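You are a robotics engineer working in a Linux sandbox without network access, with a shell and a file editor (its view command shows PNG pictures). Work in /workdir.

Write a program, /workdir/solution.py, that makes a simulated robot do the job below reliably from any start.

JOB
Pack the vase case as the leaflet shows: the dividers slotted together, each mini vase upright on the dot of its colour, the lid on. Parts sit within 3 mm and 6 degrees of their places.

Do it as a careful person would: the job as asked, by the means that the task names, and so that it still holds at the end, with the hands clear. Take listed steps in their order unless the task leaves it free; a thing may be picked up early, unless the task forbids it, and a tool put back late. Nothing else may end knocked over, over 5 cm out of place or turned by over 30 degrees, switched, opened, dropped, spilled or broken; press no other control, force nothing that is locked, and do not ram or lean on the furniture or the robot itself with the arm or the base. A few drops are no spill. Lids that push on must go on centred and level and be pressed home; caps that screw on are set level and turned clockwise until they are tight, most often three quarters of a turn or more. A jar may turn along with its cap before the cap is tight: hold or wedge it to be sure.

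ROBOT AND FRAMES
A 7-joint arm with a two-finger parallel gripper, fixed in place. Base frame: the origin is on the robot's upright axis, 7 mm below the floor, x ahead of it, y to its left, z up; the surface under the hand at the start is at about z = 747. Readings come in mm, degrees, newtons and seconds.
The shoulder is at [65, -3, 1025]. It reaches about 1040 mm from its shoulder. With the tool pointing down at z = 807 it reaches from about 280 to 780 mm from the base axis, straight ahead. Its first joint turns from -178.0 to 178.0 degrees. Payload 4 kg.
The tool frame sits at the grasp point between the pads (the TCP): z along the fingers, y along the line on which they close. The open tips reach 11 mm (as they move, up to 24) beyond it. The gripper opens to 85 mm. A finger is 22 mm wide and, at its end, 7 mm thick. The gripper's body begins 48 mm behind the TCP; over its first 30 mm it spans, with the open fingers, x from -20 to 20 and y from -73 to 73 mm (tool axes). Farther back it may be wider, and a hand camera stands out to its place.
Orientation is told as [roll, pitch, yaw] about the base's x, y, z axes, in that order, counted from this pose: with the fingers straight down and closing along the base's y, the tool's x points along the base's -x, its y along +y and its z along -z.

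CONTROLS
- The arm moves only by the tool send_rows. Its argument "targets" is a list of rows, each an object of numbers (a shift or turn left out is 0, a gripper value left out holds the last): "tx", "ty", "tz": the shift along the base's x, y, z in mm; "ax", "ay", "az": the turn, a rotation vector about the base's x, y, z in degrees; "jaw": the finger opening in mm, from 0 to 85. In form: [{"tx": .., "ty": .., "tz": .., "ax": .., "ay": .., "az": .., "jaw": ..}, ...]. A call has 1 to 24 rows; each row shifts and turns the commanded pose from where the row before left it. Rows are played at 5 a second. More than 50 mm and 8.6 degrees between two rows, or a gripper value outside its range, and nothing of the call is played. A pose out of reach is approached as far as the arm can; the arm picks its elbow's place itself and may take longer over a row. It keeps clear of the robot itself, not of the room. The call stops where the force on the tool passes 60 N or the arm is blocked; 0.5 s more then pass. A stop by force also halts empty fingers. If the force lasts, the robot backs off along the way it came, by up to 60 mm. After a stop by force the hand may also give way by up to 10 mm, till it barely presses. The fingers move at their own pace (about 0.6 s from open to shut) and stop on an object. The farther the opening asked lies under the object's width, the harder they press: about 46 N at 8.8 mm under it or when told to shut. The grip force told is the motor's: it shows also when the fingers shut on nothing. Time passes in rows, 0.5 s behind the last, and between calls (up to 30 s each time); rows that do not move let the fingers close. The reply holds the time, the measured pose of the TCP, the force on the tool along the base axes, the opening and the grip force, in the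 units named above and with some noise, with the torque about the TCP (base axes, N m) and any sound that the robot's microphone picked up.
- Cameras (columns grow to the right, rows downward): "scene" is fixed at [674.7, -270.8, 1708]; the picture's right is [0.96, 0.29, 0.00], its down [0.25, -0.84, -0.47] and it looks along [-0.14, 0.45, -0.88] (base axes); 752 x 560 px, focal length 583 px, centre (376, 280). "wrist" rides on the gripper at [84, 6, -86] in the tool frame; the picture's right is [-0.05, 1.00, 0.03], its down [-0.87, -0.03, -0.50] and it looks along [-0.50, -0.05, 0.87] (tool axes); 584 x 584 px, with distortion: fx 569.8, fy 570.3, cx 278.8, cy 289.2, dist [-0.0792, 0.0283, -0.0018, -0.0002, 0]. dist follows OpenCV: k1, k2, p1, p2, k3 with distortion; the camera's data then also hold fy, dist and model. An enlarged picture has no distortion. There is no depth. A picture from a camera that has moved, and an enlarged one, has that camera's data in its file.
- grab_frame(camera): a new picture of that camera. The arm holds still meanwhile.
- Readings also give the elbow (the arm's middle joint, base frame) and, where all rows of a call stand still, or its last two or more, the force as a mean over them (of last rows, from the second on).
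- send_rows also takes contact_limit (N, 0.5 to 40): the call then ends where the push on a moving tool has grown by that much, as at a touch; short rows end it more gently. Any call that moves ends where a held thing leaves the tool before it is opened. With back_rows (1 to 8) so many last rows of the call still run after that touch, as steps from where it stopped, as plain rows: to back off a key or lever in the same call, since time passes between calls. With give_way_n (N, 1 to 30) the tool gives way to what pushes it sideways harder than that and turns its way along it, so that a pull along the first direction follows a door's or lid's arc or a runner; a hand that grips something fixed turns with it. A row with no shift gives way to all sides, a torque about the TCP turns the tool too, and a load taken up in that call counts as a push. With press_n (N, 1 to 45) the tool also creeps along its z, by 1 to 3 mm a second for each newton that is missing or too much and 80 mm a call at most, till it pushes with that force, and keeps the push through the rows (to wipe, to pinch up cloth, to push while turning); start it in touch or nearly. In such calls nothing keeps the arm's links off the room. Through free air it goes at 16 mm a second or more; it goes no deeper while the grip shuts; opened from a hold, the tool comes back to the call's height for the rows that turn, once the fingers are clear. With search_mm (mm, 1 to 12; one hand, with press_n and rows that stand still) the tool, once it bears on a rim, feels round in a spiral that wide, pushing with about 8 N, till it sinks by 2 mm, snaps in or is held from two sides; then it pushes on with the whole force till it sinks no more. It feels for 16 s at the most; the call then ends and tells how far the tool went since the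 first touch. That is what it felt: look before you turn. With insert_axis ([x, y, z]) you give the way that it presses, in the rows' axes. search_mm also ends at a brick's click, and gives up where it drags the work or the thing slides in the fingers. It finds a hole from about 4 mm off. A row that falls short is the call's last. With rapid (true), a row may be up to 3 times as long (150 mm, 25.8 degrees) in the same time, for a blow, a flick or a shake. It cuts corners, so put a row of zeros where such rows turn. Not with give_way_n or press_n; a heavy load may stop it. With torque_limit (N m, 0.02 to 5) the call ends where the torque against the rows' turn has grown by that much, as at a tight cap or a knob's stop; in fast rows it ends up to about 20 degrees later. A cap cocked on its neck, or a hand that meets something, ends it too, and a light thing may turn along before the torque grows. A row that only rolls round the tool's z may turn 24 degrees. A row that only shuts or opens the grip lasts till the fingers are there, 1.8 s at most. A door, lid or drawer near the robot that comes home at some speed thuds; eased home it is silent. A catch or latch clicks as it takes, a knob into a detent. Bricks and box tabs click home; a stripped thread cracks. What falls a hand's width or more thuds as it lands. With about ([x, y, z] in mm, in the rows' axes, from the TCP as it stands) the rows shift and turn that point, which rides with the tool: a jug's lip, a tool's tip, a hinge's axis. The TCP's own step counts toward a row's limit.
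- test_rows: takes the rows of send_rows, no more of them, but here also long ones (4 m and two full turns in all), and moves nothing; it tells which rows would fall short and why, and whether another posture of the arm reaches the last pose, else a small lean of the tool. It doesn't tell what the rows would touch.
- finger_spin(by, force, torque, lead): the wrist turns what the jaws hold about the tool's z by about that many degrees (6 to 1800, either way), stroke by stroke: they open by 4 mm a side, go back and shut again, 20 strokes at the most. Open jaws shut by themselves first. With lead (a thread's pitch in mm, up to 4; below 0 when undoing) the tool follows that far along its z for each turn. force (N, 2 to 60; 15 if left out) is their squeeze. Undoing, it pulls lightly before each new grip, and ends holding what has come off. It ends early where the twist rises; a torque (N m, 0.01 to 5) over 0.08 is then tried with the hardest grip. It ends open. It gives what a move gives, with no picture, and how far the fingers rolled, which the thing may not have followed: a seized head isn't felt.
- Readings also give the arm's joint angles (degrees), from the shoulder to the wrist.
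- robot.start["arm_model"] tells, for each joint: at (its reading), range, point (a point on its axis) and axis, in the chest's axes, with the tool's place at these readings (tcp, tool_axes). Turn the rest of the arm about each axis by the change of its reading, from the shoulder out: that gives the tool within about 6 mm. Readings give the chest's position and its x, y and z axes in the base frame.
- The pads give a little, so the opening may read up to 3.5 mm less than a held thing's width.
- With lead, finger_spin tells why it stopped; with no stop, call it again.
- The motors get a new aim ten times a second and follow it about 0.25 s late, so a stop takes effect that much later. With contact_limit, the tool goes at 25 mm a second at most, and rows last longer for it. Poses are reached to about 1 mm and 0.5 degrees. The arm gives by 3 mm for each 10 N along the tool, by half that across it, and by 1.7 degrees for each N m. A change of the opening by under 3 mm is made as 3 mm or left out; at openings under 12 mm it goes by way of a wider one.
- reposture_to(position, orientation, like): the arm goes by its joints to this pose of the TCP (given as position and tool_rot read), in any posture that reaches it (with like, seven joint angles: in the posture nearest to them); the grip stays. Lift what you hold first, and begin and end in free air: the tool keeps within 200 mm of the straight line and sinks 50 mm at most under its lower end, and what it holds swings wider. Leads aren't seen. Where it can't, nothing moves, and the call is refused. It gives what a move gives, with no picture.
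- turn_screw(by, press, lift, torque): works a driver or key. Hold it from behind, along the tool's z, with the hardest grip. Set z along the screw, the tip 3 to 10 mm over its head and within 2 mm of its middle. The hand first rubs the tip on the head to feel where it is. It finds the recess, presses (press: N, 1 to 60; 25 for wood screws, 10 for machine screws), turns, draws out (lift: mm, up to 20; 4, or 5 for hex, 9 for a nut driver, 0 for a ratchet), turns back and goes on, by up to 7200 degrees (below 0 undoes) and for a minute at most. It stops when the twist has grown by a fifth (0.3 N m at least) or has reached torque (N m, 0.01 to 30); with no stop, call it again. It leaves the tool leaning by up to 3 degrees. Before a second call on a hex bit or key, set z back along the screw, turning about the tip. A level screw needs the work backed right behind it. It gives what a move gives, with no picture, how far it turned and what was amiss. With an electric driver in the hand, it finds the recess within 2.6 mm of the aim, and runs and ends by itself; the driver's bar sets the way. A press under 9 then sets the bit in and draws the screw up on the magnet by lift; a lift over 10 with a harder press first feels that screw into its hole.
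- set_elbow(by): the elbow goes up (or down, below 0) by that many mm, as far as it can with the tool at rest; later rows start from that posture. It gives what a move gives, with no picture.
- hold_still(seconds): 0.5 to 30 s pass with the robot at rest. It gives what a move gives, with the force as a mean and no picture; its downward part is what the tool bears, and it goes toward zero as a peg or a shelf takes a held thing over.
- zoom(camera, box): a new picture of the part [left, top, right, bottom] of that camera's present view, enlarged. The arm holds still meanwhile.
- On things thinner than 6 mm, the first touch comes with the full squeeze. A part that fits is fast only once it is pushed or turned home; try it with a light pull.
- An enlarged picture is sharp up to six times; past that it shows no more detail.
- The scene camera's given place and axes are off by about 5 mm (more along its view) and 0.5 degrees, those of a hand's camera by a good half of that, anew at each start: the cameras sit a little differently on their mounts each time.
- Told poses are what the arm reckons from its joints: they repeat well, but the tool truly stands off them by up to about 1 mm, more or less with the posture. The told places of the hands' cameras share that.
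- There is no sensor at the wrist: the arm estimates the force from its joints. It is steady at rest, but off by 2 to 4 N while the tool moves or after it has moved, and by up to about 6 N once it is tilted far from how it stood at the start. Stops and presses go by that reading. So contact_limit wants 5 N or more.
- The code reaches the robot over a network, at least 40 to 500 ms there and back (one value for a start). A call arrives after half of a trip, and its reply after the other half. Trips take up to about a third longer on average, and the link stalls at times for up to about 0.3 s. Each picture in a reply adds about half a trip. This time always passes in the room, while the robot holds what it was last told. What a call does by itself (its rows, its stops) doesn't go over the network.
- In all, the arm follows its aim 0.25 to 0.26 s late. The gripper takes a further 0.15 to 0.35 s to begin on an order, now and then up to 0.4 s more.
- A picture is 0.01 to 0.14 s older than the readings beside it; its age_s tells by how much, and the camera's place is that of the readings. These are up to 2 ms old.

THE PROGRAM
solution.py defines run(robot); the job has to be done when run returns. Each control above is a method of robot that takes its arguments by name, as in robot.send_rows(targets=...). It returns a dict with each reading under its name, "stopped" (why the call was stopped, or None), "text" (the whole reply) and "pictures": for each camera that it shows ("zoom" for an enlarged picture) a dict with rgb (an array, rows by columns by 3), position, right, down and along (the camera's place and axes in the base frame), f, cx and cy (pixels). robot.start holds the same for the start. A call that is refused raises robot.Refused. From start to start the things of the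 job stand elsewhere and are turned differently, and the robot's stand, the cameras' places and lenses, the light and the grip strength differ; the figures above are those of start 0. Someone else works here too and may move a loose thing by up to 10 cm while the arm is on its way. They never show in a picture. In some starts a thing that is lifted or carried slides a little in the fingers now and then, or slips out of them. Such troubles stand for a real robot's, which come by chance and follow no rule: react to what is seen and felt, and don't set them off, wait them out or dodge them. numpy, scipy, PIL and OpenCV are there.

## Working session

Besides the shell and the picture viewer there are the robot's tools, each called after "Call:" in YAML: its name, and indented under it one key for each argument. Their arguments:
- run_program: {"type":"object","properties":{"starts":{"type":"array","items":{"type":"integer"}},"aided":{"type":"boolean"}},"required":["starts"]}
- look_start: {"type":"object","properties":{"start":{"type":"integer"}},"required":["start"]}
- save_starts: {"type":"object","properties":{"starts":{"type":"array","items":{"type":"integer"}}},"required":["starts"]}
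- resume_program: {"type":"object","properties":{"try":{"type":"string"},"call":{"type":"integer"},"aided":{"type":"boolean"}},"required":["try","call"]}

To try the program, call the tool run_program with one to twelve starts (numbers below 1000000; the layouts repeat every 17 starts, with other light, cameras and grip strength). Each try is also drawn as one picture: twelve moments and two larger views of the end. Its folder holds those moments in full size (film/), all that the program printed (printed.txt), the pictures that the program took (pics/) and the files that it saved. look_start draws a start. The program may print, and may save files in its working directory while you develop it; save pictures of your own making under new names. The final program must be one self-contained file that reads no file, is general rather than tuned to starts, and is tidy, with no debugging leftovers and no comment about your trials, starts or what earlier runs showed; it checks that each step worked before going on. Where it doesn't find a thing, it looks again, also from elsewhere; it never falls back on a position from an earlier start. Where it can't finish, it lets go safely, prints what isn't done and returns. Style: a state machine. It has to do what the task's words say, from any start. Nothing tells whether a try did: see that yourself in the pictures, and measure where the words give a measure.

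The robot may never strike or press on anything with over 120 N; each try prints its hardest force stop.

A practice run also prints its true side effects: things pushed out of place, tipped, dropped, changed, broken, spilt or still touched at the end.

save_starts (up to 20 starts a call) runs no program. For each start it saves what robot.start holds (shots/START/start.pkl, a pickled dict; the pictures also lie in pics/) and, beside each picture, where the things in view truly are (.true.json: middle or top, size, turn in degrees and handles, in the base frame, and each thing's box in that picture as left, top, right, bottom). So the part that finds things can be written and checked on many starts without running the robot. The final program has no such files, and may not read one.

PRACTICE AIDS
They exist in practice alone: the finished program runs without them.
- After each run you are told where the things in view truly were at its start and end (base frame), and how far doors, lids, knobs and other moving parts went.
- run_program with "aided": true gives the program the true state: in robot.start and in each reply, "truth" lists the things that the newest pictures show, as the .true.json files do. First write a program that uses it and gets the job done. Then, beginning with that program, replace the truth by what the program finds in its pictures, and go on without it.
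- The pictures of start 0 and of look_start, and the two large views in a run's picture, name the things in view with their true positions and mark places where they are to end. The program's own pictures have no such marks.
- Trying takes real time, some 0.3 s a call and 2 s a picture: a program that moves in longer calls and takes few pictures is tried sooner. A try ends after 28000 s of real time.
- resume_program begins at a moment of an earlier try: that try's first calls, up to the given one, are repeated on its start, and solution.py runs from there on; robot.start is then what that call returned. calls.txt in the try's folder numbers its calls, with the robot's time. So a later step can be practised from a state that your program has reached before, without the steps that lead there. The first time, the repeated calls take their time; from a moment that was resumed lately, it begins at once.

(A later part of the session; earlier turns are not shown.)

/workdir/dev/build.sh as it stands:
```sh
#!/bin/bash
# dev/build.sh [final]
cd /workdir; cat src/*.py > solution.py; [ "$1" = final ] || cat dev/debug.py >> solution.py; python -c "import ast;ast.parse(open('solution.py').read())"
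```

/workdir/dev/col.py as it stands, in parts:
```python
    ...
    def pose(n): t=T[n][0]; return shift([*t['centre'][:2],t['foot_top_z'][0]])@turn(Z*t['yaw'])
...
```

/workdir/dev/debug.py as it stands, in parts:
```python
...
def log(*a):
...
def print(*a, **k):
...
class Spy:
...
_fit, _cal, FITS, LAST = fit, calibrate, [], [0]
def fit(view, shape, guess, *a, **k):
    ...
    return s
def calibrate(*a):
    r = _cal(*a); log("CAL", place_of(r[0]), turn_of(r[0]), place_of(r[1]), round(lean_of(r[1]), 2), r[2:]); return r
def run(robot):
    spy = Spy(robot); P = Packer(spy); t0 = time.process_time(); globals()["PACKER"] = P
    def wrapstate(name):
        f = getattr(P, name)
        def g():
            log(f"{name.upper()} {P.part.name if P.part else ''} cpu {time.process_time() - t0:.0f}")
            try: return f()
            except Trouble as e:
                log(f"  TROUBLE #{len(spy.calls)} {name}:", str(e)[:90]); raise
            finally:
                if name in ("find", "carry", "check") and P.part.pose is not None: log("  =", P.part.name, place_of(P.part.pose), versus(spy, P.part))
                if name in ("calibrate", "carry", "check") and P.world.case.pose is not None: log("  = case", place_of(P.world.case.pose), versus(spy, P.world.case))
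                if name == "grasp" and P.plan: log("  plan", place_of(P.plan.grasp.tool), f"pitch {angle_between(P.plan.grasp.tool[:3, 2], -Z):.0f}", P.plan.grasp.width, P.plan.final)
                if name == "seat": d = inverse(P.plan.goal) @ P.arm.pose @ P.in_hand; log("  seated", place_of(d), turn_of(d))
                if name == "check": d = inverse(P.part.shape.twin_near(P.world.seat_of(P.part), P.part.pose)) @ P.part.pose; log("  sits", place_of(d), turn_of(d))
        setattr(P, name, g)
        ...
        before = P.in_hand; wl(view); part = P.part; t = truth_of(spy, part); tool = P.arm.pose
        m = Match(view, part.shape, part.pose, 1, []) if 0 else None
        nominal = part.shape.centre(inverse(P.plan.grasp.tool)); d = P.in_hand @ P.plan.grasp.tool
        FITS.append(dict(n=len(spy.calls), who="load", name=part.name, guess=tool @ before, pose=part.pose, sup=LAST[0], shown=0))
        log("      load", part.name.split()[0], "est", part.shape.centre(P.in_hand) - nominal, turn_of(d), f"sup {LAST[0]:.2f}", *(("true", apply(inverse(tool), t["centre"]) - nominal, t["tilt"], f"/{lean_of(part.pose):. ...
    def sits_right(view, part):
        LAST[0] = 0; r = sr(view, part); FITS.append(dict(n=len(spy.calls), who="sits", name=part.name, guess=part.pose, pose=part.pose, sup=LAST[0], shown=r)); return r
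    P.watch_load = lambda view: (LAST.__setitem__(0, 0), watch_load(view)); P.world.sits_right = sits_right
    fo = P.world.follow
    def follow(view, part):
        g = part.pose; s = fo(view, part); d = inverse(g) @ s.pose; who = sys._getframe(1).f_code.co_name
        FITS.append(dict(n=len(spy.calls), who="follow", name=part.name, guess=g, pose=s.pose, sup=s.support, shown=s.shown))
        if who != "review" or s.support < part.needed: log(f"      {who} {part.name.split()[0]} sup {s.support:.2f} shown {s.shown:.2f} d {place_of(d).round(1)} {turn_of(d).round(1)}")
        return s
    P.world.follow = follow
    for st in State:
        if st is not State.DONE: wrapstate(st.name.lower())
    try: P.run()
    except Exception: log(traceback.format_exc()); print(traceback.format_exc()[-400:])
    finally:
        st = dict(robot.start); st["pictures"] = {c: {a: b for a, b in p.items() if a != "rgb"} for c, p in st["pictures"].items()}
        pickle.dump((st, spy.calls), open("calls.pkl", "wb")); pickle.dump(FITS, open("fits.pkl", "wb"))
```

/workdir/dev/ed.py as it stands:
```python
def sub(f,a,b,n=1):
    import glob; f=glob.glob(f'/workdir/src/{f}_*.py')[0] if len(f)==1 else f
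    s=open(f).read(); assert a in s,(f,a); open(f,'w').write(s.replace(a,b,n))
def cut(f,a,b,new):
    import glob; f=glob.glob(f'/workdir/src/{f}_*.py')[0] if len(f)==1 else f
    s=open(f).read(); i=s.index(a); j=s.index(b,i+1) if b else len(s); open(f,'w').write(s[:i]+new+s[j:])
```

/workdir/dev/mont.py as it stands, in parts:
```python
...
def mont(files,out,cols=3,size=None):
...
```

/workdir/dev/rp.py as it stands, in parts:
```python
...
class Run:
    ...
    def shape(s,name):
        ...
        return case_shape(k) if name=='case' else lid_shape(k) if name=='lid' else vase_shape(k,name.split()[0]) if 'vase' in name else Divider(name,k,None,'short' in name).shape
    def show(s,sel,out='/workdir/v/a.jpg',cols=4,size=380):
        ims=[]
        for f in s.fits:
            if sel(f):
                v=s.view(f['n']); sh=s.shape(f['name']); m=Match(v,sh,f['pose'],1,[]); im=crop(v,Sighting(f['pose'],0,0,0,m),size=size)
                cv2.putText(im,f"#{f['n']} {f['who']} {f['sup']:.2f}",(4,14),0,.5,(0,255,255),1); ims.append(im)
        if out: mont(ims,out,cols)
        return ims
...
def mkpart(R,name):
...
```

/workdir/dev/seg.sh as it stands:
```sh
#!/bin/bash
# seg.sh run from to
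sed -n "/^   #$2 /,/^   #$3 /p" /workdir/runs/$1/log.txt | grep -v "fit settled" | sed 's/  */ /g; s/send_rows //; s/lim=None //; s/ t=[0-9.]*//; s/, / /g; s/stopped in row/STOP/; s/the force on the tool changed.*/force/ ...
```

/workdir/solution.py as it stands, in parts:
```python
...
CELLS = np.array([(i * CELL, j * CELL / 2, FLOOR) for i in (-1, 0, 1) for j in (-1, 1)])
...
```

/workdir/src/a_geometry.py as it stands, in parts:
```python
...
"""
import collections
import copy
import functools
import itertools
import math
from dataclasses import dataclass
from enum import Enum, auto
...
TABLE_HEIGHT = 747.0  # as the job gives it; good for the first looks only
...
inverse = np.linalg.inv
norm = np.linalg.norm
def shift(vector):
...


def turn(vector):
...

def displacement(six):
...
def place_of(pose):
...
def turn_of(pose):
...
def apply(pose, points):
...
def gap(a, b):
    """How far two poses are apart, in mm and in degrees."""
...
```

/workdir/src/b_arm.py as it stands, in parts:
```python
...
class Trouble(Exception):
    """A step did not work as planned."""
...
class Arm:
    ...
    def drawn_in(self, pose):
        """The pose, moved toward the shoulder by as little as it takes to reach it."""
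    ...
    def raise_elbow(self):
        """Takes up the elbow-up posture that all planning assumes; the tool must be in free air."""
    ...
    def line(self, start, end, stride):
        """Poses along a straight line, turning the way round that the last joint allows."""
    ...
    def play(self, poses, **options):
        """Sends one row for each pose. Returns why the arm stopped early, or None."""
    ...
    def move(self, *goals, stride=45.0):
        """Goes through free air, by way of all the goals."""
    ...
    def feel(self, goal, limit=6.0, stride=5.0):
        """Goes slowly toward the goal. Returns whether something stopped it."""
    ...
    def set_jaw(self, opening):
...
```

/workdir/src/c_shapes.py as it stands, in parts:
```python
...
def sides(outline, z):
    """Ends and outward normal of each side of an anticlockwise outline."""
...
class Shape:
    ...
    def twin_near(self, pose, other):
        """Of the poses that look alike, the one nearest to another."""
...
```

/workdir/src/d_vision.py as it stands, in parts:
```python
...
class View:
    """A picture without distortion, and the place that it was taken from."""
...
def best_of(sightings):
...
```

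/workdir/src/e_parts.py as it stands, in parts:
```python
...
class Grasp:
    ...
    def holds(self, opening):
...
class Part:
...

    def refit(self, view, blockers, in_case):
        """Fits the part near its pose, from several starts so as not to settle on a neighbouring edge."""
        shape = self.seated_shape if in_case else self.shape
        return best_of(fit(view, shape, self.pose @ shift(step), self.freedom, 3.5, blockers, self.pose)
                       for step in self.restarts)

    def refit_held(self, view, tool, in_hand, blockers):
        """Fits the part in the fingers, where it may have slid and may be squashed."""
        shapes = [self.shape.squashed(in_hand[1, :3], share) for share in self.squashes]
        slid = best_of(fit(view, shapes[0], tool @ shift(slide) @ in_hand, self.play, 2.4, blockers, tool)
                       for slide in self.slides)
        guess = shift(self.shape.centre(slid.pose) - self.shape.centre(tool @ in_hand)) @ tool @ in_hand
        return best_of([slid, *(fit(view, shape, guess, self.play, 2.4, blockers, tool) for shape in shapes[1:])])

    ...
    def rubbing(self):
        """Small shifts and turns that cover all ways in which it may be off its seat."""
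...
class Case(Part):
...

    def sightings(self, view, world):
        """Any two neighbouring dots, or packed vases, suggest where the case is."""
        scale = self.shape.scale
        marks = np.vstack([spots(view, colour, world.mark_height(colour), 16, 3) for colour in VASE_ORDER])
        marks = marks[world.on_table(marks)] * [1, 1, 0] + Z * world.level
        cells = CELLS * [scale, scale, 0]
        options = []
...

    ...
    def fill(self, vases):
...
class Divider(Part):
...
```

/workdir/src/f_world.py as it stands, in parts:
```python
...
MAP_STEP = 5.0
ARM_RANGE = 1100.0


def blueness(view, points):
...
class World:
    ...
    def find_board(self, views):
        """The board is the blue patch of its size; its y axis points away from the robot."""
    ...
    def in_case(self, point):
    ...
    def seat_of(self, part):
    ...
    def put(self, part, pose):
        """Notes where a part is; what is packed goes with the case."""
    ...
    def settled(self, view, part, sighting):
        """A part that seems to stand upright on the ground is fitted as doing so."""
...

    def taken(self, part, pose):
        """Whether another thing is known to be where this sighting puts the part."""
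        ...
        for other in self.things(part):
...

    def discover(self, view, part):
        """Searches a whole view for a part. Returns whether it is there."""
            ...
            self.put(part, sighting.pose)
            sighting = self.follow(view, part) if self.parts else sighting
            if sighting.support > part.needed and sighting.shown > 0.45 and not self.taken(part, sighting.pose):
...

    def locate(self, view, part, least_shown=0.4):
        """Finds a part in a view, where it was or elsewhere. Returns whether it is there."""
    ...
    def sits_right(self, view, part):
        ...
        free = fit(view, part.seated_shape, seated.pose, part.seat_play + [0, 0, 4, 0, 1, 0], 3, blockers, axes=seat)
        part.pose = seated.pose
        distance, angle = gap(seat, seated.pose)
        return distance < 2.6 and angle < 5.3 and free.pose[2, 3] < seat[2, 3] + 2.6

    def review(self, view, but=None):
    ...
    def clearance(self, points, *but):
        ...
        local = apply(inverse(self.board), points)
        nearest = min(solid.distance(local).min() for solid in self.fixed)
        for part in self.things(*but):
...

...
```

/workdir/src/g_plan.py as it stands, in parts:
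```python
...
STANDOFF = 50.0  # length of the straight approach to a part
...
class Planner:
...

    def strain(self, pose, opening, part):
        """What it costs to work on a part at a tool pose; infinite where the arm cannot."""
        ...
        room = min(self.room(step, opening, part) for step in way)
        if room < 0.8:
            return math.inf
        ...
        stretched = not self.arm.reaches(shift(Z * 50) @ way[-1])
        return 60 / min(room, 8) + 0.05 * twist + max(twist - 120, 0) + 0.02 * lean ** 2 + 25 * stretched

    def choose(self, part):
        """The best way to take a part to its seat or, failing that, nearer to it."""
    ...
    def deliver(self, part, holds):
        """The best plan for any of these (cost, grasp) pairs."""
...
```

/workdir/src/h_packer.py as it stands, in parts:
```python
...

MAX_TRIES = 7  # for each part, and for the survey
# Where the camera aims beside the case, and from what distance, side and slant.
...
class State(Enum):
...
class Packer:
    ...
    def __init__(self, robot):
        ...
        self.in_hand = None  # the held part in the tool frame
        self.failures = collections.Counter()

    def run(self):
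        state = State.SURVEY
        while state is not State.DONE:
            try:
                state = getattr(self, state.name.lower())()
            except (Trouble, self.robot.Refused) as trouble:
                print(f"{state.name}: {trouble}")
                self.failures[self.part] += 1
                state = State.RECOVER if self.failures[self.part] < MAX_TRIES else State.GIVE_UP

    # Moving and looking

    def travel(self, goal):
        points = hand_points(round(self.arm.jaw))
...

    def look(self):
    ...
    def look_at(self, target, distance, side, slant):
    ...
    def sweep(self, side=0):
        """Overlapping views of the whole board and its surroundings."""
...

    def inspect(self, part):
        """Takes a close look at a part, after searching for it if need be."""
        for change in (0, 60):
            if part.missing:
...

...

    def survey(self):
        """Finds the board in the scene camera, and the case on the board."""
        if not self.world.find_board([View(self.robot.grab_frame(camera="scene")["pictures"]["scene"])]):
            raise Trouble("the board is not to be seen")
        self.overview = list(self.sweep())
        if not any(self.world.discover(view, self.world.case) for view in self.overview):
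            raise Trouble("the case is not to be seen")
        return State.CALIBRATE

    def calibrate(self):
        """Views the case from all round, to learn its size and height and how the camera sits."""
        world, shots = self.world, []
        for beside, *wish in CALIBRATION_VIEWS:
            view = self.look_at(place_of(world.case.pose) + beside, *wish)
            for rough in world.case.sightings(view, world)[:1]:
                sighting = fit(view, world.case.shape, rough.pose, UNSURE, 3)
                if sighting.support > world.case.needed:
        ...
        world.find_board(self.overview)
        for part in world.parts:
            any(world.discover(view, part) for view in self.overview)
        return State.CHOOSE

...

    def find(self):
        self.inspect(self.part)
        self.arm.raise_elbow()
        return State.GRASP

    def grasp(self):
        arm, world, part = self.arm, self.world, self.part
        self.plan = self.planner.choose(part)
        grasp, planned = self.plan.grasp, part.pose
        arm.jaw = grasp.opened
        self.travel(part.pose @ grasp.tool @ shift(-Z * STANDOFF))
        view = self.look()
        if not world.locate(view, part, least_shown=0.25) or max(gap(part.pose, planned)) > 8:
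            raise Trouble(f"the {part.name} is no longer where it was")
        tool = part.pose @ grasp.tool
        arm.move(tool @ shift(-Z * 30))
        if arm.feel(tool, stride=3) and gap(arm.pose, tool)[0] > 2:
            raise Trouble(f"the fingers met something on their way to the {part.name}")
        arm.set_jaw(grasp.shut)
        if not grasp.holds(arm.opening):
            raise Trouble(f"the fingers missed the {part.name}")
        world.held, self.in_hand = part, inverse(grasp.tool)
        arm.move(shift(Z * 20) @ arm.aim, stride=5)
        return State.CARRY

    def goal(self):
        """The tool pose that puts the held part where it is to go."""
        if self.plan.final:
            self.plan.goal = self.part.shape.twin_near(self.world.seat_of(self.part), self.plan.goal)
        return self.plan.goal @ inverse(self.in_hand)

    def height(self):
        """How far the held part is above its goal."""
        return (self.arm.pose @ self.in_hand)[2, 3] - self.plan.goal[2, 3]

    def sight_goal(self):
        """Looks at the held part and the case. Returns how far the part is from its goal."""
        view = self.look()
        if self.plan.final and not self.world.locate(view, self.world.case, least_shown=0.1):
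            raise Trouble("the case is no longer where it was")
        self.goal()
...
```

```bash
cd /workdir/dev && python - <<'E'
from ed import *
sub('a','import collections\n','import collections\nimport contextlib\n')
sub('a','from dataclasses import dataclass','from dataclasses import dataclass, replace')
cut('e','    def refit(self, view, blockers, in_case)','    def refit_held','''    def refit(self, view, world):
        """Fits the part near its pose, from several starts so as not to settle on a neighbouring edge."""
        blockers = world.blockers(self)
        return world.settled(view, self, best_of(fit(view, self.shape, shift(step) @ self.pose, self.freedom, 3.5, blockers)
                                                 for step in self.restarts))

''')
sub('e','''    def sightings(self, view, world):
        """Each straight''','''    def refit(self, view, world):
        if world.in_case(place_of(self.pose)):
            return fit(view, self.seated_shape, self.pose, self.seat_play, 3.5, world.blockers(self), self.pose)
        return super().refit(view, world)

    def sightings(self, view, world):
        """Each straight''')
sub('e','shift(step) @ self.pose, self.freedom','self.pose @ shift(step), self.freedom')
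cut('f','    def follow(','    def taken','')
sub('f','self.follow(view, part)','part.refit(view, self)',9)
sub('f','''        part.pose = seated.pose
        distance, angle = gap(seat, seated.pose)
        return distance < 2.6 and angle < 5.3 and free.pose[2, 3] < seat[2, 3] + 2.6
''','''        part.pose = free.pose if free.pose[2, 3] > seat[2, 3] + SEAT_DISTANCE else seated.pose
        distance, angle = gap(seat, part.pose)
        return distance < SEAT_DISTANCE and angle < SEAT_ANGLE
''')
sub('f','ARM_RANGE = 1100.0\n','ARM_RANGE = 1100.0\nSEAT_DISTANCE, SEAT_ANGLE = 2.6, 5.3  # what the job allows, less the error of measuring\n')
sub('f','nearest = min(solid.distance(local).min() for solid in self.fixed)','nearest = min((solid.distance(local).min() for solid in self.fixed), default=local[:, 2].min())')
sub('h','MAX_TRIES = 7  # for each part, and for the survey','MAX_SETBACKS = 10  # for each part, and for the survey')
sub('h','self.failures = collections.Counter()','self.setbacks = collections.Counter()')
cut('h','    def run(self):','    # Moving and looking','''    def run(self):
        state = State.SURVEY
        while state is not State.DONE:
            if self.setbacks[self.part] >= MAX_SETBACKS:
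                state = State.GIVE_UP
            try:
                state = getattr(self, state.name.lower())()
            except (Trouble, self.robot.Refused) as trouble:
                print(f"{state.name}: {trouble}")
                self.setbacks[self.part] += 1
                state = State.RECOVER

''')
sub('h','''    def inspect(self, part):
        """Takes a close look at a part, after searching for it if need be."""
        for change in (0, 60):''','''    def take_stock(self, views):
        """Finds all loose things; the dividers last, for the lid's edges resemble them."""
        loose = [part for part in self.world.parts if not part.packed]
        for part in [self.world.case, *sorted(loose, key=lambda part: isinstance(part, Divider))]:
            any(self.world.locate(view, part) for view in views)

    def inspect(self, part, around=0):
        """Takes a close look at a part, after searching for it if need be."""
        for change in (around, around + 60):''')
cut('h','    def survey(self):','    def calibrate','''    def survey(self):
        """Finds the board, looking around for it if need be, and the case on the board."""
        views = []
        for bearing in (0, 35, 70, -35, -70, None):
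            views.append(View(self.robot.grab_frame(camera="scene")["pictures"]["scene"]))
            if self.world.find_board(views):
                break
            if bearing is None:
                raise Trouble("the board is not to be seen")
            views.append(self.look_at(apply(turn(Z * bearing), [600, 0, TABLE_HEIGHT]), 550, 0, 10))
        self.overview = list(self.sweep(side=30 * (self.setbacks[None] % 3)))
        if not any(self.world.discover(view, self.world.case) for view in self.overview):
            raise Trouble("the case is not to be seen")
        return State.CALIBRATE

''')
sub('h','''        for part in world.parts:
            any(world.discover(view, part) for view in self.overview)
''','''        self.take_stock(self.overview)
''')
sub('h','for part in [self.world.case, *sorted(loose, key=lambda part: isinstance(part, Divider))]:','for part in sorted(loose, key=lambda part: isinstance(part, Divider)):')
cut('h','    def find(self):','def run(robot)','''    def find(self):
        """Looks at the next part; after repeated setbacks, at everything."""
        if self.setbacks[self.part] % 3 == 2:
            self.inspect(self.world.case)
            self.take_stock(list(self.sweep()))
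        self.inspect(self.part)
        self.arm.raise_elbow()
        return State.GRASP

    def grasp(self):
        arm, world, part = self.arm, self.world, self.part
        self.plan = self.planner.choose(part)
        grasp, planned = self.plan.grasp, part.pose
        arm.jaw = grasp.opened
        self.travel(grasp.at(planned) @ shift(-Z * STANDOFF))
        if not world.locate(self.look(), part, least_shown=0.25) or max(gap(part.pose, planned)) > 8:
            grasp.cost += 10
            raise Trouble(f"the {part.name} is no longer where it was")
        tool = grasp.at(part.pose)
        arm.move(tool @ shift(-Z * (STANDOFF - 5)))
        if arm.feel(tool, stride=3) and gap(arm.pose, tool)[0] > 2:
            grasp.cost += 100
            raise Trouble(f"the fingers met something on their way to the {part.name}")
        arm.set_jaw(grasp.shut)
        if not grasp.holds(arm.opening):
            grasp.cost += 30
            raise Trouble(f"the fingers missed the {part.name}")
        world.held, self.in_hand = part, inverse(grasp.tool)
        part.origin = tool @ self.in_hand
        arm.move(shift(Z * 20) @ arm.aim, stride=5)
        return State.CARRY

    def goal(self):
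        """The tool pose that puts the held part where it is to go."""
        if self.plan.final:
            self.plan.goal = self.part.shape.twin_near(self.world.seat_of(self.part), self.plan.goal)
        return self.plan.goal @ inverse(self.in_hand)

    def height(self):
        """How far the held part is above its goal."""
        return (self.arm.pose @ self.in_hand)[2, 3] - self.plan.goal[2, 3]

    def sight_goal(self, view):
        """Finds the case in the view. Returns how far aside and askew the held part is."""
        case = self.world.case
        if self.plan.final and not self.world.locate(view, case, least_shown=0.1):
            case.missing = True
            raise Trouble("the case is no longer where it was")
        self.goal()
        offset = place_of(self.part.pose) - place_of(self.plan.goal)
        return norm(offset[:2]), gap(self.part.pose, self.plan.goal)[1]

    def gauge_divider(self):
        """Holds the divider's tip in front of a dot, where it shows clearly, to see whether it has slid."""
        case, part = self.world.case, self.part
        for _ in range(3):
            tool = shift(Z * part.hover) @ self.goal()
            eye, tip = place_of(tool @ self.mount @ self.correction), apply(tool, part.tip(self.in_hand))
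            dots = apply(case.pose, CELLS * case.shape.scale)
            ways = dots - (eye + (tip - eye) * (dots[0, 2] - eye[2]) / (tip[2] - eye[2]))
            nearest, before = norm(ways, axis=1).argmin(), case.pose
            self.travel(shift(ways[nearest]) @ tool)
            view = self.look()
            self.sight_goal(view)
            if max(gap(case.pose, before)) < 3:
                slide = part.slide(view, self.arm.pose, self.in_hand, case.colours[nearest])
                self.in_hand = shift(X * slide) @ self.in_hand
                if abs(slide) < 4:
                    return
        raise Trouble(f"the {part.name} does not keep still in the fingers")

    def carry(self):
        """Brings the part over its goal, and looks until part and case are in line."""
        part = self.part
        if self.world.case.missing:
            self.inspect(self.world.case)
        for _ in range(5):
            grasp = replace(self.plan.grasp, tool=inverse(self.in_hand))
            if not self.workable():
                self.plan = self.planner.deliver(part, [(0, grasp)])
            if isinstance(part, Divider) and self.plan.final:
                self.gauge_divider()
            self.travel(shift(Z * part.hover) @ self.goal())
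            if max(self.sight_goal(self.look())) < 3 and self.workable():
                return State.SEAT
        raise Trouble(f"the {part.name} does not come to rest over its place")

    def workable(self):
        """Whether the hand has room at the goal, the way the part now sits in it."""
        return self.planner.strain(self.goal(), self.plan.grasp.width, self.part, least_room=-1) < math.inf

    def seat(self):
        """Lowers the part. Where it lands on an edge, it is rubbed till it drops in."""
        arm, part = self.arm, self.part
        for _ in range(3):
            goal = self.goal()
            arm.move(shift(Z * min(self.height() + 2, part.hover - 4)) @ goal, stride=2)
            arm.feel(shift(-Z) @ goal, stride=1.5)
            if self.height() > part.entered:
                self.rub(1 + 0.3 * min(self.setbacks[part], 6))
                arm.feel(shift(-Z) @ goal, stride=1.5)
            if self.height() > part.entered:
                raise Trouble(f"the {part.name} does not go down")
            aside, askew = self.sight_goal(self.look())
            if aside < part.tolerance and askew < 3.5:
                if part.press:
                    arm.feel(shift(-Z * 8) @ arm.aim, limit=part.press, stride=0.7)
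                return State.RELEASE
        raise Trouble(f"the {part.name} does not line up with its place")

    def rub(self, width):
        touching = shift(Z * (self.height() - 1.2)) @ self.plan.goal
        self.arm.play([touching @ displacement(width * step) @ inverse(self.in_hand) for step in self.part.rubbing()])

    def release(self):
        arm, part = self.arm, self.part
        part.pose, self.world.held = arm.pose @ self.in_hand, None
        arm.play([shift(Z * (arm.pose[2, 3] - arm.aim[2, 3] - 0.3)) @ arm.aim])
        arm.set_jaw(self.plan.grasp.loose)
        arm.move(arm.aim @ shift(-Z * STANDOFF), stride=8)
        self.setbacks[part] += not self.plan.final
        return State.CHECK if self.plan.final else State.FIND

    def check(self):
        """Looks over the part and the packed ones of its kind; those in doubt from two more sides."""
        world = self.world
        self.part.packed = True
        doubtful = [part for part in world.parts if part.packed and isinstance(part, type(self.part))]
        for around in (0, 70, -70):
            if doubtful:
                view = self.inspect(world.case, around)
                doubtful = [part for part in doubtful if not world.sits_right(view, part)]
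        for part in doubtful:
            part.packed = False
        world.case.fill([part for part in world.parts if part.packed and isinstance(part, Vase)])
        if doubtful:
            raise Trouble(f"the {doubtful[0].name} does not sit right")
        return State.CHOOSE

    def recover(self):
        """Backs off, with the part if it is still in the fingers."""
        arm, world, part = self.arm, self.world, self.part
        arm.set_jaw(arm.jaw)
        dropped = world.held and not self.plan.grasp.holds(arm.opening)
        if dropped:
            part.pose, part.missing, world.held = arm.pose @ self.in_hand, True, None
        if self.plan and not world.held:
            arm.set_jaw(max(arm.jaw, self.plan.grasp.loose))
        arm.move(arm.drawn_in(shift(Z * 30) @ arm.aim if world.held else arm.aim @ shift(-Z * 30)), stride=8)
        if world.held:
            return State.CARRY
        if dropped and world.in_case(place_of(part.pose)):
            return State.CHECK
        return State.CHOOSE if world.parts else State.SURVEY

    def give_up(self):
        """Puts back what is in the fingers, and tells what is not done."""
        with contextlib.suppress(Trouble, self.robot.Refused):
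            if self.recover() is State.CARRY:
                tool = self.part.origin @ inverse(self.in_hand)
                self.travel(shift(Z * STANDOFF) @ tool)
                self.arm.feel(tool, stride=2)
                self.release()
        print("Not done:", ", ".join(part.name for part in self.world.parts if not part.packed) or "everything")
        return State.DONE


''')
sub('g','def strain(self, pose, opening, part):','def strain(self, pose, opening, part, least_room=0.8):')
sub('g','if room < 0.8:','if room < least_room:')
sub('g','60 / min(room, 8)','60 / np.clip(room, 0.5, 8)')
sub('f','''        part.pose = free.pose if free.pose[2, 3] > seat[2, 3] + SEAT_DISTANCE else seated.pose
''','''        self.put(part, free.pose if free.pose[2, 3] > seat[2, 3] + SEAT_DISTANCE else seated.pose)
''')
# debug
cut('debug.py','    fo = P.world.follow','    for st in State:','''    for cls in (Part, Divider):
        def refit(part, view, world, fo=cls.__dict__["refit"]):
            g = part.pose; s = fo(part, view, world); d = inverse(g) @ s.pose; who = sys._getframe(1).f_code.co_name
            if who == "refit": return s
            FITS.append(dict(n=len(spy.calls), who="follow", name=part.name, guess=g, pose=s.pose, sup=s.support, shown=s.shown))
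            if who != "review" or s.support < part.needed: log(f"      {who} {part.name.split()[0]} sup {s.support:.2f} shown {s.shown:.2f} d {place_of(d).round(1)} {turn_of(d).round(1)}")
            return s
        cls.refit = refit
    def slide(part, *a, f=Divider.slide):
        r = f(part, *a); log(f"      gauge {r:.1f} {a[-1]}"); return r
    Divider.slide = slide
''')
sub('debug.py','sup=LAST[0], shown=r)); return r','''sup=LAST[0], shown=r))
        d = inverse(part.shape.twin_near(P.world.seat_of(part), part.pose)) @ part.pose; log("      sits", part.name.split()[0], r, f"{LAST[0]:.2f}", place_of(d).round(1), turn_of(d).round(1)); return r''')
cut('debug.py','                if name == "check": d =','        setattr','')
E
./build.sh && python t13.py | grep -E "FAIL|STOP|^1 |^12 "; cat > t15.py <<'E'
from rp import *
# gauge on recorded hover views where the tip happens to be before a dot is not available; only smoke test
R=Run('011_start0'); f=[f for f in R.fits if f['who']=='load'][0]; v=R.view(f['n']); p=mkpart(R,f['name']); print(p.slide(v,v.tool,inverse(v.tool)@f['pose'],'red'))
E
python t15.py
```

```text
1 | case r609 | lon r731 a76 x-12 | fir r650 a89 x-25 | sec r697 a89 x-25 | lid r525 a23 x-0
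12 | case r578 | lon r704 a80 x-12 | fir r685 a87 x-25 | sec r711 a74 x-25 | lid r551 a51 x0
-4.263256414560601e-14
```

Call:
run_program:
  starts: [0,1,7,8,10,12,13,14]
  aided: true

```text
start 0: the program ran to its end; ended at 544 s after 277 calls; force stops 0; side effects: none; picture: runs/013_start0/film.png
truly, at the start (base frame, mm): vase case middle [475.0, 169.0, 772.0], turned -155.0 degrees; long divider middle [606.0, 319.0, 770.0], turned 131.0 degrees; short divider middle [444.0, 452.0, 770.0], turned 117.0 degrees; short divider middle [495.0, 483.0, 770.0], turned 146.0 degrees; red mini vase middle [715.0, 19.0, 783.0], turned -30.0 degrees; orange mini vase middle [775.0, 183.0, 783.0], turned -117.0 degrees; yellow mini vase middle [601.0, -50.0, 783.0], turned 179.0 degrees; green mini vase middle [612.0, 54.0, 783.0], turned -64.0 degrees; blue mini vase middle [822.0, 112.0, 783.0], turned 175.0 degrees; purple mini vase middle [604.0, 125.0, 783.0], turned -69.0 degrees; clear case lid middle [287.0, 450.0, 787.0], turned 124.0 degrees; blue project board middle [545.0, 268.0, 756.0], turned -51.0 degrees
truly, at the end (base frame, mm): vase case middle [474.0, 169.0, 772.0], turned -156.0 degrees; long divider middle [474.0, 169.0, 776.0], turned -156.0 degrees; short divider middle [451.0, 159.0, 776.0], turned -65.0 degrees; short divider middle [496.0, 179.0, 776.0], turned 114.0 degrees; red mini vase middle [530.0, 167.0, 789.0], turned -66.0 degrees; orange mini vase middle [484.0, 147.0, 789.0], turned -156.0 degrees; yellow mini vase middle [439.0, 124.0, 789.0], turned -153.0 degrees; green mini vase middle [509.0, 212.0, 789.0], turned -66.0 degrees; blue mini vase middle [464.0, 191.0, 789.0], turned -156.0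 degrees; purple mini vase middle [420.0, 171.0, 789.0], turned -66.0 degrees; clear case lid middle [475.0, 169.0, 810.0], turned 24.0 degrees; blue project board middle [545.0, 268.0, 756.0], turned -51.0 degrees; vase case leaflet middle [787.0, 478.0, 880.0], turned -37.0 degrees

start 1: the program ran to its end; ended at 667 s after 351 calls; force stops 0; side effects: none; picture: runs/013_start1/film.png
truly, at the start (base frame, mm): vase case middle [607.0, 268.0, 766.0], turned -90.0 degrees; long divider middle [686.0, 377.0, 764.0], turned 135.0 degrees; short divider middle [493.0, 485.0, 764.0], turned 139.0 degrees; short divider middle [536.0, 509.0, 764.0], turned 138.0 degrees; red mini vase middle [497.0, 154.0, 772.0], turned -160.0 degrees; orange mini vase middle [789.0, -54.0, 777.0], turned -89.0 degrees; yellow mini vase middle [676.0, 36.0, 777.0], turned 132.0 degrees; green mini vase middle [780.0, 259.0, 777.0], turned 33.0 degrees; blue mini vase middle [732.0, 163.0, 777.0], turned -34.0 degrees; purple mini vase middle [906.0, 138.0, 777.0], turned 97.0 degrees; clear case lid middle [333.0, 448.0, 781.0], turned -98.0 degrees
truly, at the end (base frame, mm): vase case middle [610.0, 269.0, 766.0], turned -90.0 degrees; long divider middle [610.0, 269.0, 770.0], turned -90.0 degrees; short divider middle [610.0, 244.0, 770.0], turned -180.0 degrees; short divider middle [610.0, 294.0, 770.0], turned -180.0 degrees; red mini vase middle [635.0, 319.0, 783.0], turned -180.0 degrees; orange mini vase middle [635.0, 269.0, 783.0], turned 0.0 degrees; yellow mini vase middle [635.0, 218.0, 783.0], turned -180.0 degrees; green mini vase middle [584.0, 320.0, 783.0], turned 1.0 degrees; blue mini vase middle [587.0, 270.0, 783.0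], turned 89.0 degrees; purple mini vase middle [584.0, 218.0, 783.0], turned 90.0 degrees; clear case lid middle [610.0, 269.0, 804.0], turned -90.0 degrees; blue project board middle [614.0, 297.0, 749.0], turned -45.0 degrees; vase case leaflet middle [856.0, 466.0, 874.0], turned -43.0 degrees

start 7: the program ran to its end; ended at 578 s after 306 calls; force stops 0; side effects: none; picture: runs/013_start7/film.png
truly, at the start (base frame, mm): vase case middle [485.0, 255.0, 764.0], turned 120.0 degrees; long divider middle [623.0, 379.0, 762.0], turned 133.0 degrees; short divider middle [436.0, 485.0, 762.0], turned 134.0 degrees; short divider middle [487.0, 505.0, 762.0], turned 134.0 degrees; red mini vase middle [870.0, 127.0, 775.0], turned 86.0 degrees; orange mini vase middle [736.0, 235.0, 775.0], turned -45.0 degrees; yellow mini vase middle [542.0, 101.0, 775.0], turned -174.0 degrees; green mini vase middle [717.0, -65.0, 775.0], turned 113.0 degrees; blue mini vase middle [661.0, -2.0, 775.0], turned 2.0 degrees; purple mini vase middle [798.0, 46.0, 775.0], turned 115.0 degrees; clear case lid middle [347.0, 447.0, 779.0], turned -48.0 degrees; blue project board middle [553.0, 288.0, 747.0], turned -48.0 degrees
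truly, at the end (base frame, mm): vase case middle [485.0, 254.0, 764.0], turned 120.0 degrees; long divider middle [485.0, 254.0, 768.0], turned -60.0 degrees; short divider middle [498.0, 232.0, 768.0], turned -150.0 degrees; short divider middle [472.0, 277.0, 768.0], turned 30.0 degrees; red mini vase middle [487.0, 197.0, 781.0], turned 30.0 degrees; orange mini vase middle [462.0, 242.0, 781.0], turned -60.0 degrees; yellow mini vase middle [437.0, 285.0, 781.0], turned -150.0 degrees; green mini vase middle [531.0, 223.0, 781.0], turned -150.0 degrees; blue mini vase middle [507.0, 267.0, 781.0], turned 120.0 degrees; purple mini vase middle [482.0, 311.0, 781.0], turned -151.0 degrees; clear case lid middle [485.0, 255.0, 803.0], turned -60.0 degrees; blue project board middle [553.0, 288.0, 747.0], turned -48.0 degrees; vase case leaflet middle [782.0, 498.0, 871.0], turned -43.0 degrees

start 8: the program ran to its end; ended at 841 s after 446 calls; force stops 0; side effects: none; picture: runs/013_start8/film.png
truly, at the start (base frame, mm): vase case middle [464.0, 265.0, 766.0], turned -64.0 degrees; long divider middle [582.0, 364.0, 764.0], turned 132.0 degrees; short divider middle [421.0, 495.0, 764.0], turned 132.0 degrees; short divider middle [442.0, 532.0, 764.0], turned 130.0 degrees; red mini vase middle [793.0, 62.0, 776.0], turned -48.0 degrees; orange mini vase middle [713.0, 272.0, 776.0], turned 161.0 degrees; yellow mini vase middle [630.0, 239.0, 776.0], turned 114.0 degrees; green mini vase middle [765.0, -69.0, 762.0], turned -149.0 degrees; blue mini vase middle [549.0, -8.0, 771.0], turned 4.0 degrees; purple mini vase middle [511.0, 111.0, 776.0], turned 94.0 degrees; clear case lid middle [306.0, 467.0, 780.0], turned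 -81.0 degrees
truly, at the end (base frame, mm): vase case middle [465.0, 266.0, 766.0], turned -63.0 degrees; long divider middle [465.0, 265.0, 769.0], turned -63.0 degrees; short divider middle [476.0, 244.0, 769.0], turned 27.0 degrees; short divider middle [454.0, 287.0, 769.0], turned 26.0 degrees; red mini vase middle [465.0, 320.0, 782.0], turned 28.0 degrees; orange mini vase middle [486.0, 275.0, 782.0], turned -153.0 degrees; yellow mini vase middle [509.0, 232.0, 782.0], turned -153.0 degrees; green mini vase middle [630.0, 76.0, 770.0], turned 89.0 degrees; blue mini vase middle [443.0, 255.0, 782.0], turned 27.0 degrees; purple mini vase middle [465.0, 212.0, 782.0], turned 27.0 degrees; clear case lid middle [306.0, 467.0, 780.0], turned -81.0 degrees; blue project board middle [513.0, 302.0, 749.0], turned -48.0 degrees; vase case leaflet middle [792.0, 476.0, 874.0], turned -47.0 degrees
Not done: green vase, lid

start 10: the program ran to its end; ended at 618 s after 303 calls; force stops 0; side effects: none; picture: runs/013_start10/film.png
truly, at the start (base frame, mm): vase case middle [446.0, 221.0, 764.0], turned -74.0 degrees; long divider middle [621.0, 342.0, 762.0], turned 132.0 degrees; short divider middle [460.0, 465.0, 762.0], turned 137.0 degrees; short divider middle [473.0, 513.0, 762.0], turned 131.0 degrees; red mini vase middle [673.0, 180.0, 774.0], turned -14.0 degrees; orange mini vase middle [626.0, -10.0, 770.0], turned -87.0 degrees; yellow mini vase middle [886.0, 93.0, 774.0], turned -19.0 degrees; green mini vase middle [568.0, 80.0, 774.0], turned -19.0 degrees; blue mini vase middle [705.0, 1.0, 774.0], turned 129.0 degrees; purple mini vase middle [760.0, 165.0, 774.0], turned -137.0 degrees; clear case lid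 middle [255.0, 423.0, 778.0], turned 75.0 degrees
truly, at the end (base frame, mm): vase case middle [445.0, 222.0, 764.0], turned -73.0 degrees; long divider middle [446.0, 222.0, 768.0], turned -73.0 degrees; short divider middle [439.0, 245.0, 768.0], turned 16.0 degrees; short divider middle [453.0, 199.0, 768.0], turned 17.0 degrees; red mini vase middle [454.0, 276.0, 780.0], turned -74.0 degrees; orange mini vase middle [468.0, 228.0, 780.0], turned -74.0 degrees; yellow mini vase middle [483.0, 182.0, 780.0], turned 17.0 degrees; green mini vase middle [408.0, 261.0, 780.0], turned 16.0 degrees; blue mini vase middle [422.0, 213.0, 780.0], turned -164.0 degrees; purple mini vase middle [436.0, 168.0, 780.0], turned -74.0 degrees; clear case lid middle [445.0, 222.0, 801.0], turned 107.0 degrees; blue project board middle [570.0, 280.0, 747.0], turned -43.0 degrees; vase case leaflet middle [786.0, 501.0, 872.0], turned -49.0 degrees

start 12: the program ran to its end; ended at 641 s after 289 calls; force stops 0; side effects: none; picture: runs/013_start12/film.png
truly, at the start (base frame, mm): vase case middle [489.0, 387.0, 763.0], turned 49.0 degrees; long divider middle [615.0, 433.0, 761.0], turned 138.0 degrees; short divider middle [470.0, 549.0, 761.0], turned 140.0 degrees; short divider middle [494.0, 563.0, 761.0], turned 126.0 degrees; red mini vase middle [640.0, 108.0, 774.0], turned -79.0 degrees; orange mini vase middle [880.0, 124.0, 774.0], turned 79.0 degrees; yellow mini vase middle [825.0, 155.0, 774.0], turned 31.0 degrees; green mini vase middle [702.0, 320.0, 774.0], turned 57.0 degrees; blue mini vase middle [605.0, 261.0, 774.0], turned 4.0 degrees; purple mini vase middle [732.0, 67.0, 774.0], turned -109.0 degrees; clear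 case lid middle [279.0, 506.0, 778.0], turned 16.0 degrees; blue project board middle [549.0, 345.0, 746.0], turned -48.0 degrees
truly, at the end (base frame, mm): vase case middle [489.0, 387.0, 763.0], turned 49.0 degrees; long divider middle [461.0, 392.0, 781.0], turned -131.0 degrees; short divider middle [470.0, 549.0, 761.0], turned 140.0 degrees; short divider middle [494.0, 563.0, 761.0], turned 126.0 degrees; red mini vase middle [640.0, 108.0, 774.0], turned -79.0 degrees; orange mini vase middle [880.0, 124.0, 774.0], turned 79.0 degrees; yellow mini vase middle [825.0, 155.0, 774.0], turned 31.0 degrees; green mini vase middle [702.0, 320.0, 774.0], turned 57.0 degrees; blue mini vase middle [605.0, 261.0, 774.0], turned 4.0 degrees; purple mini vase middle [732.0, 67.0, 774.0], turned -109.0 degrees; clear case lid middle [279.0, 506.0, 778.0], turned 16.0 degrees
Not done: long divider, first short divider, second short divider, yellow vase, orange vase, red vase, purple vase, blue vase, green vase, lid

start 13: the program ran to its end; ended at 710 s after 334 calls; force stops 0; side effects: case yellow broken; picture: runs/013_start13/film.png
truly, at the start (base frame, mm): vase case middle [329.0, 328.0, 774.0], turned 84.0 degrees; long divider middle [446.0, 484.0, 772.0], turned 141.0 degrees; short divider middle [280.0, 604.0, 772.0], turned 140.0 degrees; short divider middle [294.0, 633.0, 772.0], turned 158.0 degrees; red mini vase middle [670.0, 376.0, 785.0], turned 111.0 degrees; orange mini vase middle [246.0, 454.0, 785.0], turned 139.0 degrees; yellow mini vase middle [532.0, 257.0, 785.0], turned -7.0 degrees; green mini vase middle [664.0, 104.0, 785.0], turned -40.0 degrees; blue mini vase middle [569.0, 84.0, 785.0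], turned 87.0 degrees; purple mini vase middle [644.0, 204.0, 785.0], turned -117.0 degrees; clear case lid middle [128.0, 504.0, 789.0], turned 65.0 degrees; blue project board middle [404.0, 419.0, 757.0], turned -40.0 degrees
truly, at the end (base frame, mm): vase case middle [329.0, 329.0, 774.0], turned 84.0 degrees; long divider middle [330.0, 328.0, 778.0], turned 84.0 degrees; short divider middle [327.0, 303.0, 778.0], turned -6.0 degrees; short divider middle [332.0, 354.0, 778.0], turned 174.0 degrees; red mini vase middle [670.0, 376.0, 785.0], turned 111.0 degrees; orange mini vase middle [246.0, 454.0, 785.0], turned 139.0 degrees; yellow mini vase middle [532.0, 257.0, 785.0], turned -7.0 degrees; green mini vase middle [664.0, 104.0, 785.0], turned -40.0 degrees; blue mini vase middle [569.0, 84.0, 785.0], turned 87.0 degrees; purple mini vase middle [644.0, 204.0, 785.0], turned -117.0 degrees; clear case lid middle [128.0, 504.0, 789.0], turned 65.0 degrees; blue project board middle [404.0, 419.0, 757.0], turned -40.0 degrees
Not done: yellow vase, orange vase, red vase, purple vase, blue vase, green vase, lid

start 14: the program ran to its end; ended at 627 s after 326 calls; force stops 0; side effects: none; picture: runs/013_start14/film.png
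truly, at the start (base frame, mm): vase case middle [459.0, 243.0, 770.0], turned -51.0 degrees; long divider middle [590.0, 320.0, 769.0], turned 132.0 degrees; short divider middle [443.0, 459.0, 769.0], turned 133.0 degrees; short divider middle [442.0, 497.0, 769.0], turned 138.0 degrees; red mini vase middle [685.0, 47.0, 781.0], turned -12.0 degrees; orange mini vase middle [525.0, -26.0, 777.0], turned -76.0 degrees; yellow mini vase middle [781.0, 58.0, 781.0], turned -47.0 degrees; green mini vase middle [440.0, 101.0, 781.0], turned 173.0 degrees; blue mini vase middle [551.0, 83.0, 781.0], turned 40.0 degrees; purple mini vase middle [782.0, -123.0, 766.0], turned -104.0 degrees; clear case lid middle [237.0, 453.0, 785.0], turned -146.0 degrees; blue project board middle [517.0, 256.0, 753.0], turned -48.0 degrees; vase case leaflet middle [694.0, 488.0, 878.0], turned -46.0 degrees
truly, at the end (base frame, mm): vase case middle [460.0, 243.0, 770.0], turned -52.0 degrees; long divider middle [460.0, 243.0, 774.0], turned 128.0 degrees; short divider middle [444.0, 263.0, 774.0], turned 39.0 degrees; short divider middle [476.0, 223.0, 774.0], turned -142.0 degrees; red mini vase middle [448.0, 298.0, 787.0], turned -51.0 degrees; orange mini vase middle [479.0, 259.0, 787.0], turned -51.0 degrees; yellow mini vase middle [511.0, 219.0, 787.0], turned -51.0 degrees; green mini vase middle [407.0, 267.0, 787.0], turned 128.0 degrees; blue mini vase middle [441.0, 227.0, 787.0], turned 128.0 degrees; purple mini vase middle [470.0, 188.0, 787.0], turned 128.0 degrees; clear case lid middle [460.0, 243.0, 809.0], turned 128.0 degrees; blue project board middle [517.0, 256.0, 753.0], turned -48.0 degrees; vase case leaflet middle [694.0, 488.0, 878.0], turned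 -46.0 degrees
```

```bash
cd /workdir; ls runs/013_start0 | head -20; python dev/summ.py 013 | cut -c1-420
```

```text
calls.pkl
calls.txt
film
film.png
fits.pkl
log.txt
pics
printed.txt
solution.py
013_start0 lid   
      slides: #271 lid e[-1  0  5] t[1 0 3] 0/0.5 1
013_start1 lid   #258 check:blue does not sit right
      slides: #246 blue e[-4  0  2] t[-1  0  0] 0/2.9; #276 blue e[-3  0  2] t[-1  0  0] 0/2.9; #279 blue e[-4  0  1] t[-2  0  0] 0/2.5 3
013_start7 lid   
      slides: #92 second e[0 0 0] t[3 0 0] 0/0.0; #94 second e[3 0 0] t[3 0 1] 0/0.0 2
013_start8 NOT DONE   
      slides: #65 first e[2 0 0] t[ 2 -1  2] 0/0.2; #171 red e[ 1  0 -1] t[1 0 1] 0/0.4; #187 purple e[-1  0  0] t[ 0 -1  2] 0/0.9; #354 green e[-3  0  8] t[1 0 3] 92/94.0 11
013_start10 lid   #86 carry:held thing left tool; commanded pose
      slides: #103 second e[0 0 0] t[1 0 4] 4/0.2; #105 second e[1 0 0] t[1 1 3] 4/0.1; #108 second e[1 0 0] t[ 0 -1  4] 4/0.3; #192 red e[ 1  0 -3] t[0 0 0] 0/0.8 7
013_start12 NOT DONE   #37 carry:held thing left tool; commanded pose; #46 check:long does not sit right; #81 find:long is not to be seen x8
013_start13 NOT DONE   #102 grasp:fingers missed yellow; #115 find:yellow is not clear to see x3; #188 find:yellow is not to be seen; #215 find:yellow is not clear to see x5
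      slides: #81 second e[0 0 0] t[-5  0 -1] 0/0.2; #83 second e[-4  0  0] t[-5  0  0] 0/0.2; #85 second e[-4  0  0] t[-4  0  0] 0/0.2; #88 second e[-4  0  0] t[-5  0  0] 0/0.2 4
013_start14 lid   #99 grasp:fingers missed yellow; #288 seat:case is no longer where it was
      slides: #216 purple e[-1  0  2] t[-1 -1 -1] 0/2.7; #222 purple e[0 0 0] t[ 0  1 -1] 3/0.3 2
```

```bash
cd /workdir && dev/seg.sh 013_start13 94 104 140; echo; dev/seg.sh 013_start14 96 100 140; dev/seg.sh 013_start14 107 112 140; cd dev;  cat > raw.py <<'E'
"""raw.py size cols run:n,n run:n"""
from rp import *
import sys
ims=[]
for a in sys.argv[3:]:
    r,ns=a.split(':'); R=Run(r)
    for n in ns.split(','):
        n=min(p for p in R.pics if p>=int(n)); im=cv2.imread(R.files[n]); cv2.putText(im,f"{r.split('start')[-1]}:{n}",(4,24),0,.8,(0,255,255),2); ims.append(im)
mont(ims,'/workdir/v/a.jpg',int(sys.argv[2]),int(sys.argv[1]))
E
python raw.py 400 4 013_start13:96,99,107 013_start12:42 013_start10:90,93,96,105
```

```text
 #94 pic 32
 locate case sup 0.98 shown 0.98 d [ 0.3 0.3 -0. ] [ 0.1 -0. 0.1]
 fit sits_right light sup 0.99 shown 1.00 n 138 d [ 0. -0.06 0.33] [ 0. -0.01 -0. ]
 sits long True 0.99 [-0. -0.3 0. ] [ 0. -0. 0.]
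 fit sits_right light sup 1.00 shown 1.00 n 98 d [-0.01 0.11 0.53] [-0. 0.01 -0.01]
 sits first True 1.00 [-0. -0.4 0. ] [ 0. 0. -0.1]
 fit sits_right light sup 1.00 shown 1.00 n 98 d [ 0.01 -0.24 0.61] [ 0. -0.01 -0.01]
 sits second True 1.00 [0. 0.1 0. ] [ 0. -0. 0.2]
 = second short divider [327.2 302.75 763.16] ERR [ 0.19 -0.24 -0.18] yaw 0.3 lean 0.0/0
 = case [329.81 327.96 757.09] ERR [ 0.8 -1.03 -0.28] yaw 0.1 lean 0.0/0
CHOOSE second short divider cpu 18
FIND yellow vase cpu 18
 #95 n=9 p=[524.1 258.9 932.2] r=[-3.6 -2.2 -148.9] F=[-1.0 0.9 1.7] w=8.0 0.1N 
 #96 pic 33
 locate yellow sup 0.93 shown 1.00 d [-0.7 0.4 0. ] [-0. 0. 0.3]
 #97 reposture_to n=0 p=[523.4 258.3 932.4] r=[-3.7 -2.3 -148.9] F=[-1.1 1.3 1.1] w=8.0 0.1N 
 = yellow vase [532.29 256.77 757.16] ERR [ 0.29 -0.22 -0.54] yaw -0.3 lean 0.0/0
GRASP yellow vase cpu 19
 #98 n=6 p=[532.2 257.1 862.3] r=[0.1 -0.3 -142.1] F=[-0.9 0.1 1.3] w=60.8 0.0N 
 #99 pic 34
 locate yellow sup 0.92 shown 1.00 d [-0.3 -0.2 0. ] [-0. 0. 0.1]
 #100 n=1 p=[531.9 256.1 856.3] r=[0.0 -0.3 -142.1] F=[-0.9 0.6 0.8] w=60.8 0.0N 
 #101 n=15 lim=6.0 p=[532.0 256.2 811.7] r=[0.1 -0.3 -142.1] F=[-0.3 1.1 0.0] w=60.8 0.1N 
 #102 n=1 p=[532.1 256.5 812.5] r=[-0.2 0.2 -142.1] F=[-0.7 1.0 3.3] w=34.8 52.2N crack
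 TROUBLE #102 grasp: the fingers missed the yellow vase
 plan [ 0. 0. 54.48] pitch 0 43.47028116531694 True
RECOVER yellow vase cpu 20
 #103 n=1 p=[532.1 256.6 811.4] r=[-0.1 0.1 -142.0] F=[0.2 0.3 1.3] w=40.0 0.3N STOP 1: the held thing left the tool; the commanded pose is 
 #104 n=1 p=[532.1 256.6 811.5] r=[-0.1 0.1 -142.0] F=[0.1 0.4 1.3] w=50.0 0.0N 

 #96 pic 33
 locate yellow sup 0.99 shown 1.00 d [-0.1 -0.1 -0. ] [0. 0. 0.2]
 #97 n=1 p=[766.3 58.8 848.5] r=[-0.2 15.0 177.9] F=[-0.8 0.5 1.5] w=60.8 0.1N 
 #98 n=16 lim=6.0 p=[777.1 58.5 804.4] r=[-0.2 15.0 177.9] F=[-0.3 0.5 0.5] w=60.8 0.0N 
 #99 n=1 p=[777.0 58.5 804.4] r=[-0.2 15.0 177.9] F=[-0.3 0.5 0.5] w=38.8 0.1N 
 TROUBLE #99 grasp: the fingers missed the yellow vase
 plan [-2.41 2.41 50.72] pitch 15 43.3840450879484 False
RECOVER yellow vase cpu 21
 #100 n=1 p=[777.0 58.5 804.4] r=[-0.2 15.0 177.9] F=[-0.3 0.5 0.5] w=38.8 0.1N 
 #107 pic 35
 locate yellow sup 0.99 shown 1.00 d [ 0.2 -0.1 0.1] [-0. 0. 0.1]
 #108 n=1 p=[721.6 136.1 852.6] r=[-0.2 -0.1 179.3] F=[-0.2 -0.5 1.0] w=60.8 0.0N 
 #109 n=15 lim=6.0 p=[721.7 136.1 807.3] r=[-0.2 -0.1 179.3] F=[-0.9 -0.8 1.1] w=60.8 0.0N 
 #110 n=1 p=[721.8 135.9 808.2] r=[-0.1 -0.1 179.3] F=[-0.7 -0.8 1.2] w=42.6 9.7N 
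 #111 n=4 p=[721.9 136.5 828.8] r=[0.0 0.0 179.3] F=[-1.3 -0.9 0.1] w=42.6 9.6N 
 plan [ 0. 0. 54.43] pitch 0 43.3840450879484 True
CARRY yellow vase cpu 22
 #112 n=16 p=[510.8 219.0 875.5] r=[-0.2 0.2 173.5] F=[-0.1 -0.1 0.0] w=42.6 9.3N 
```

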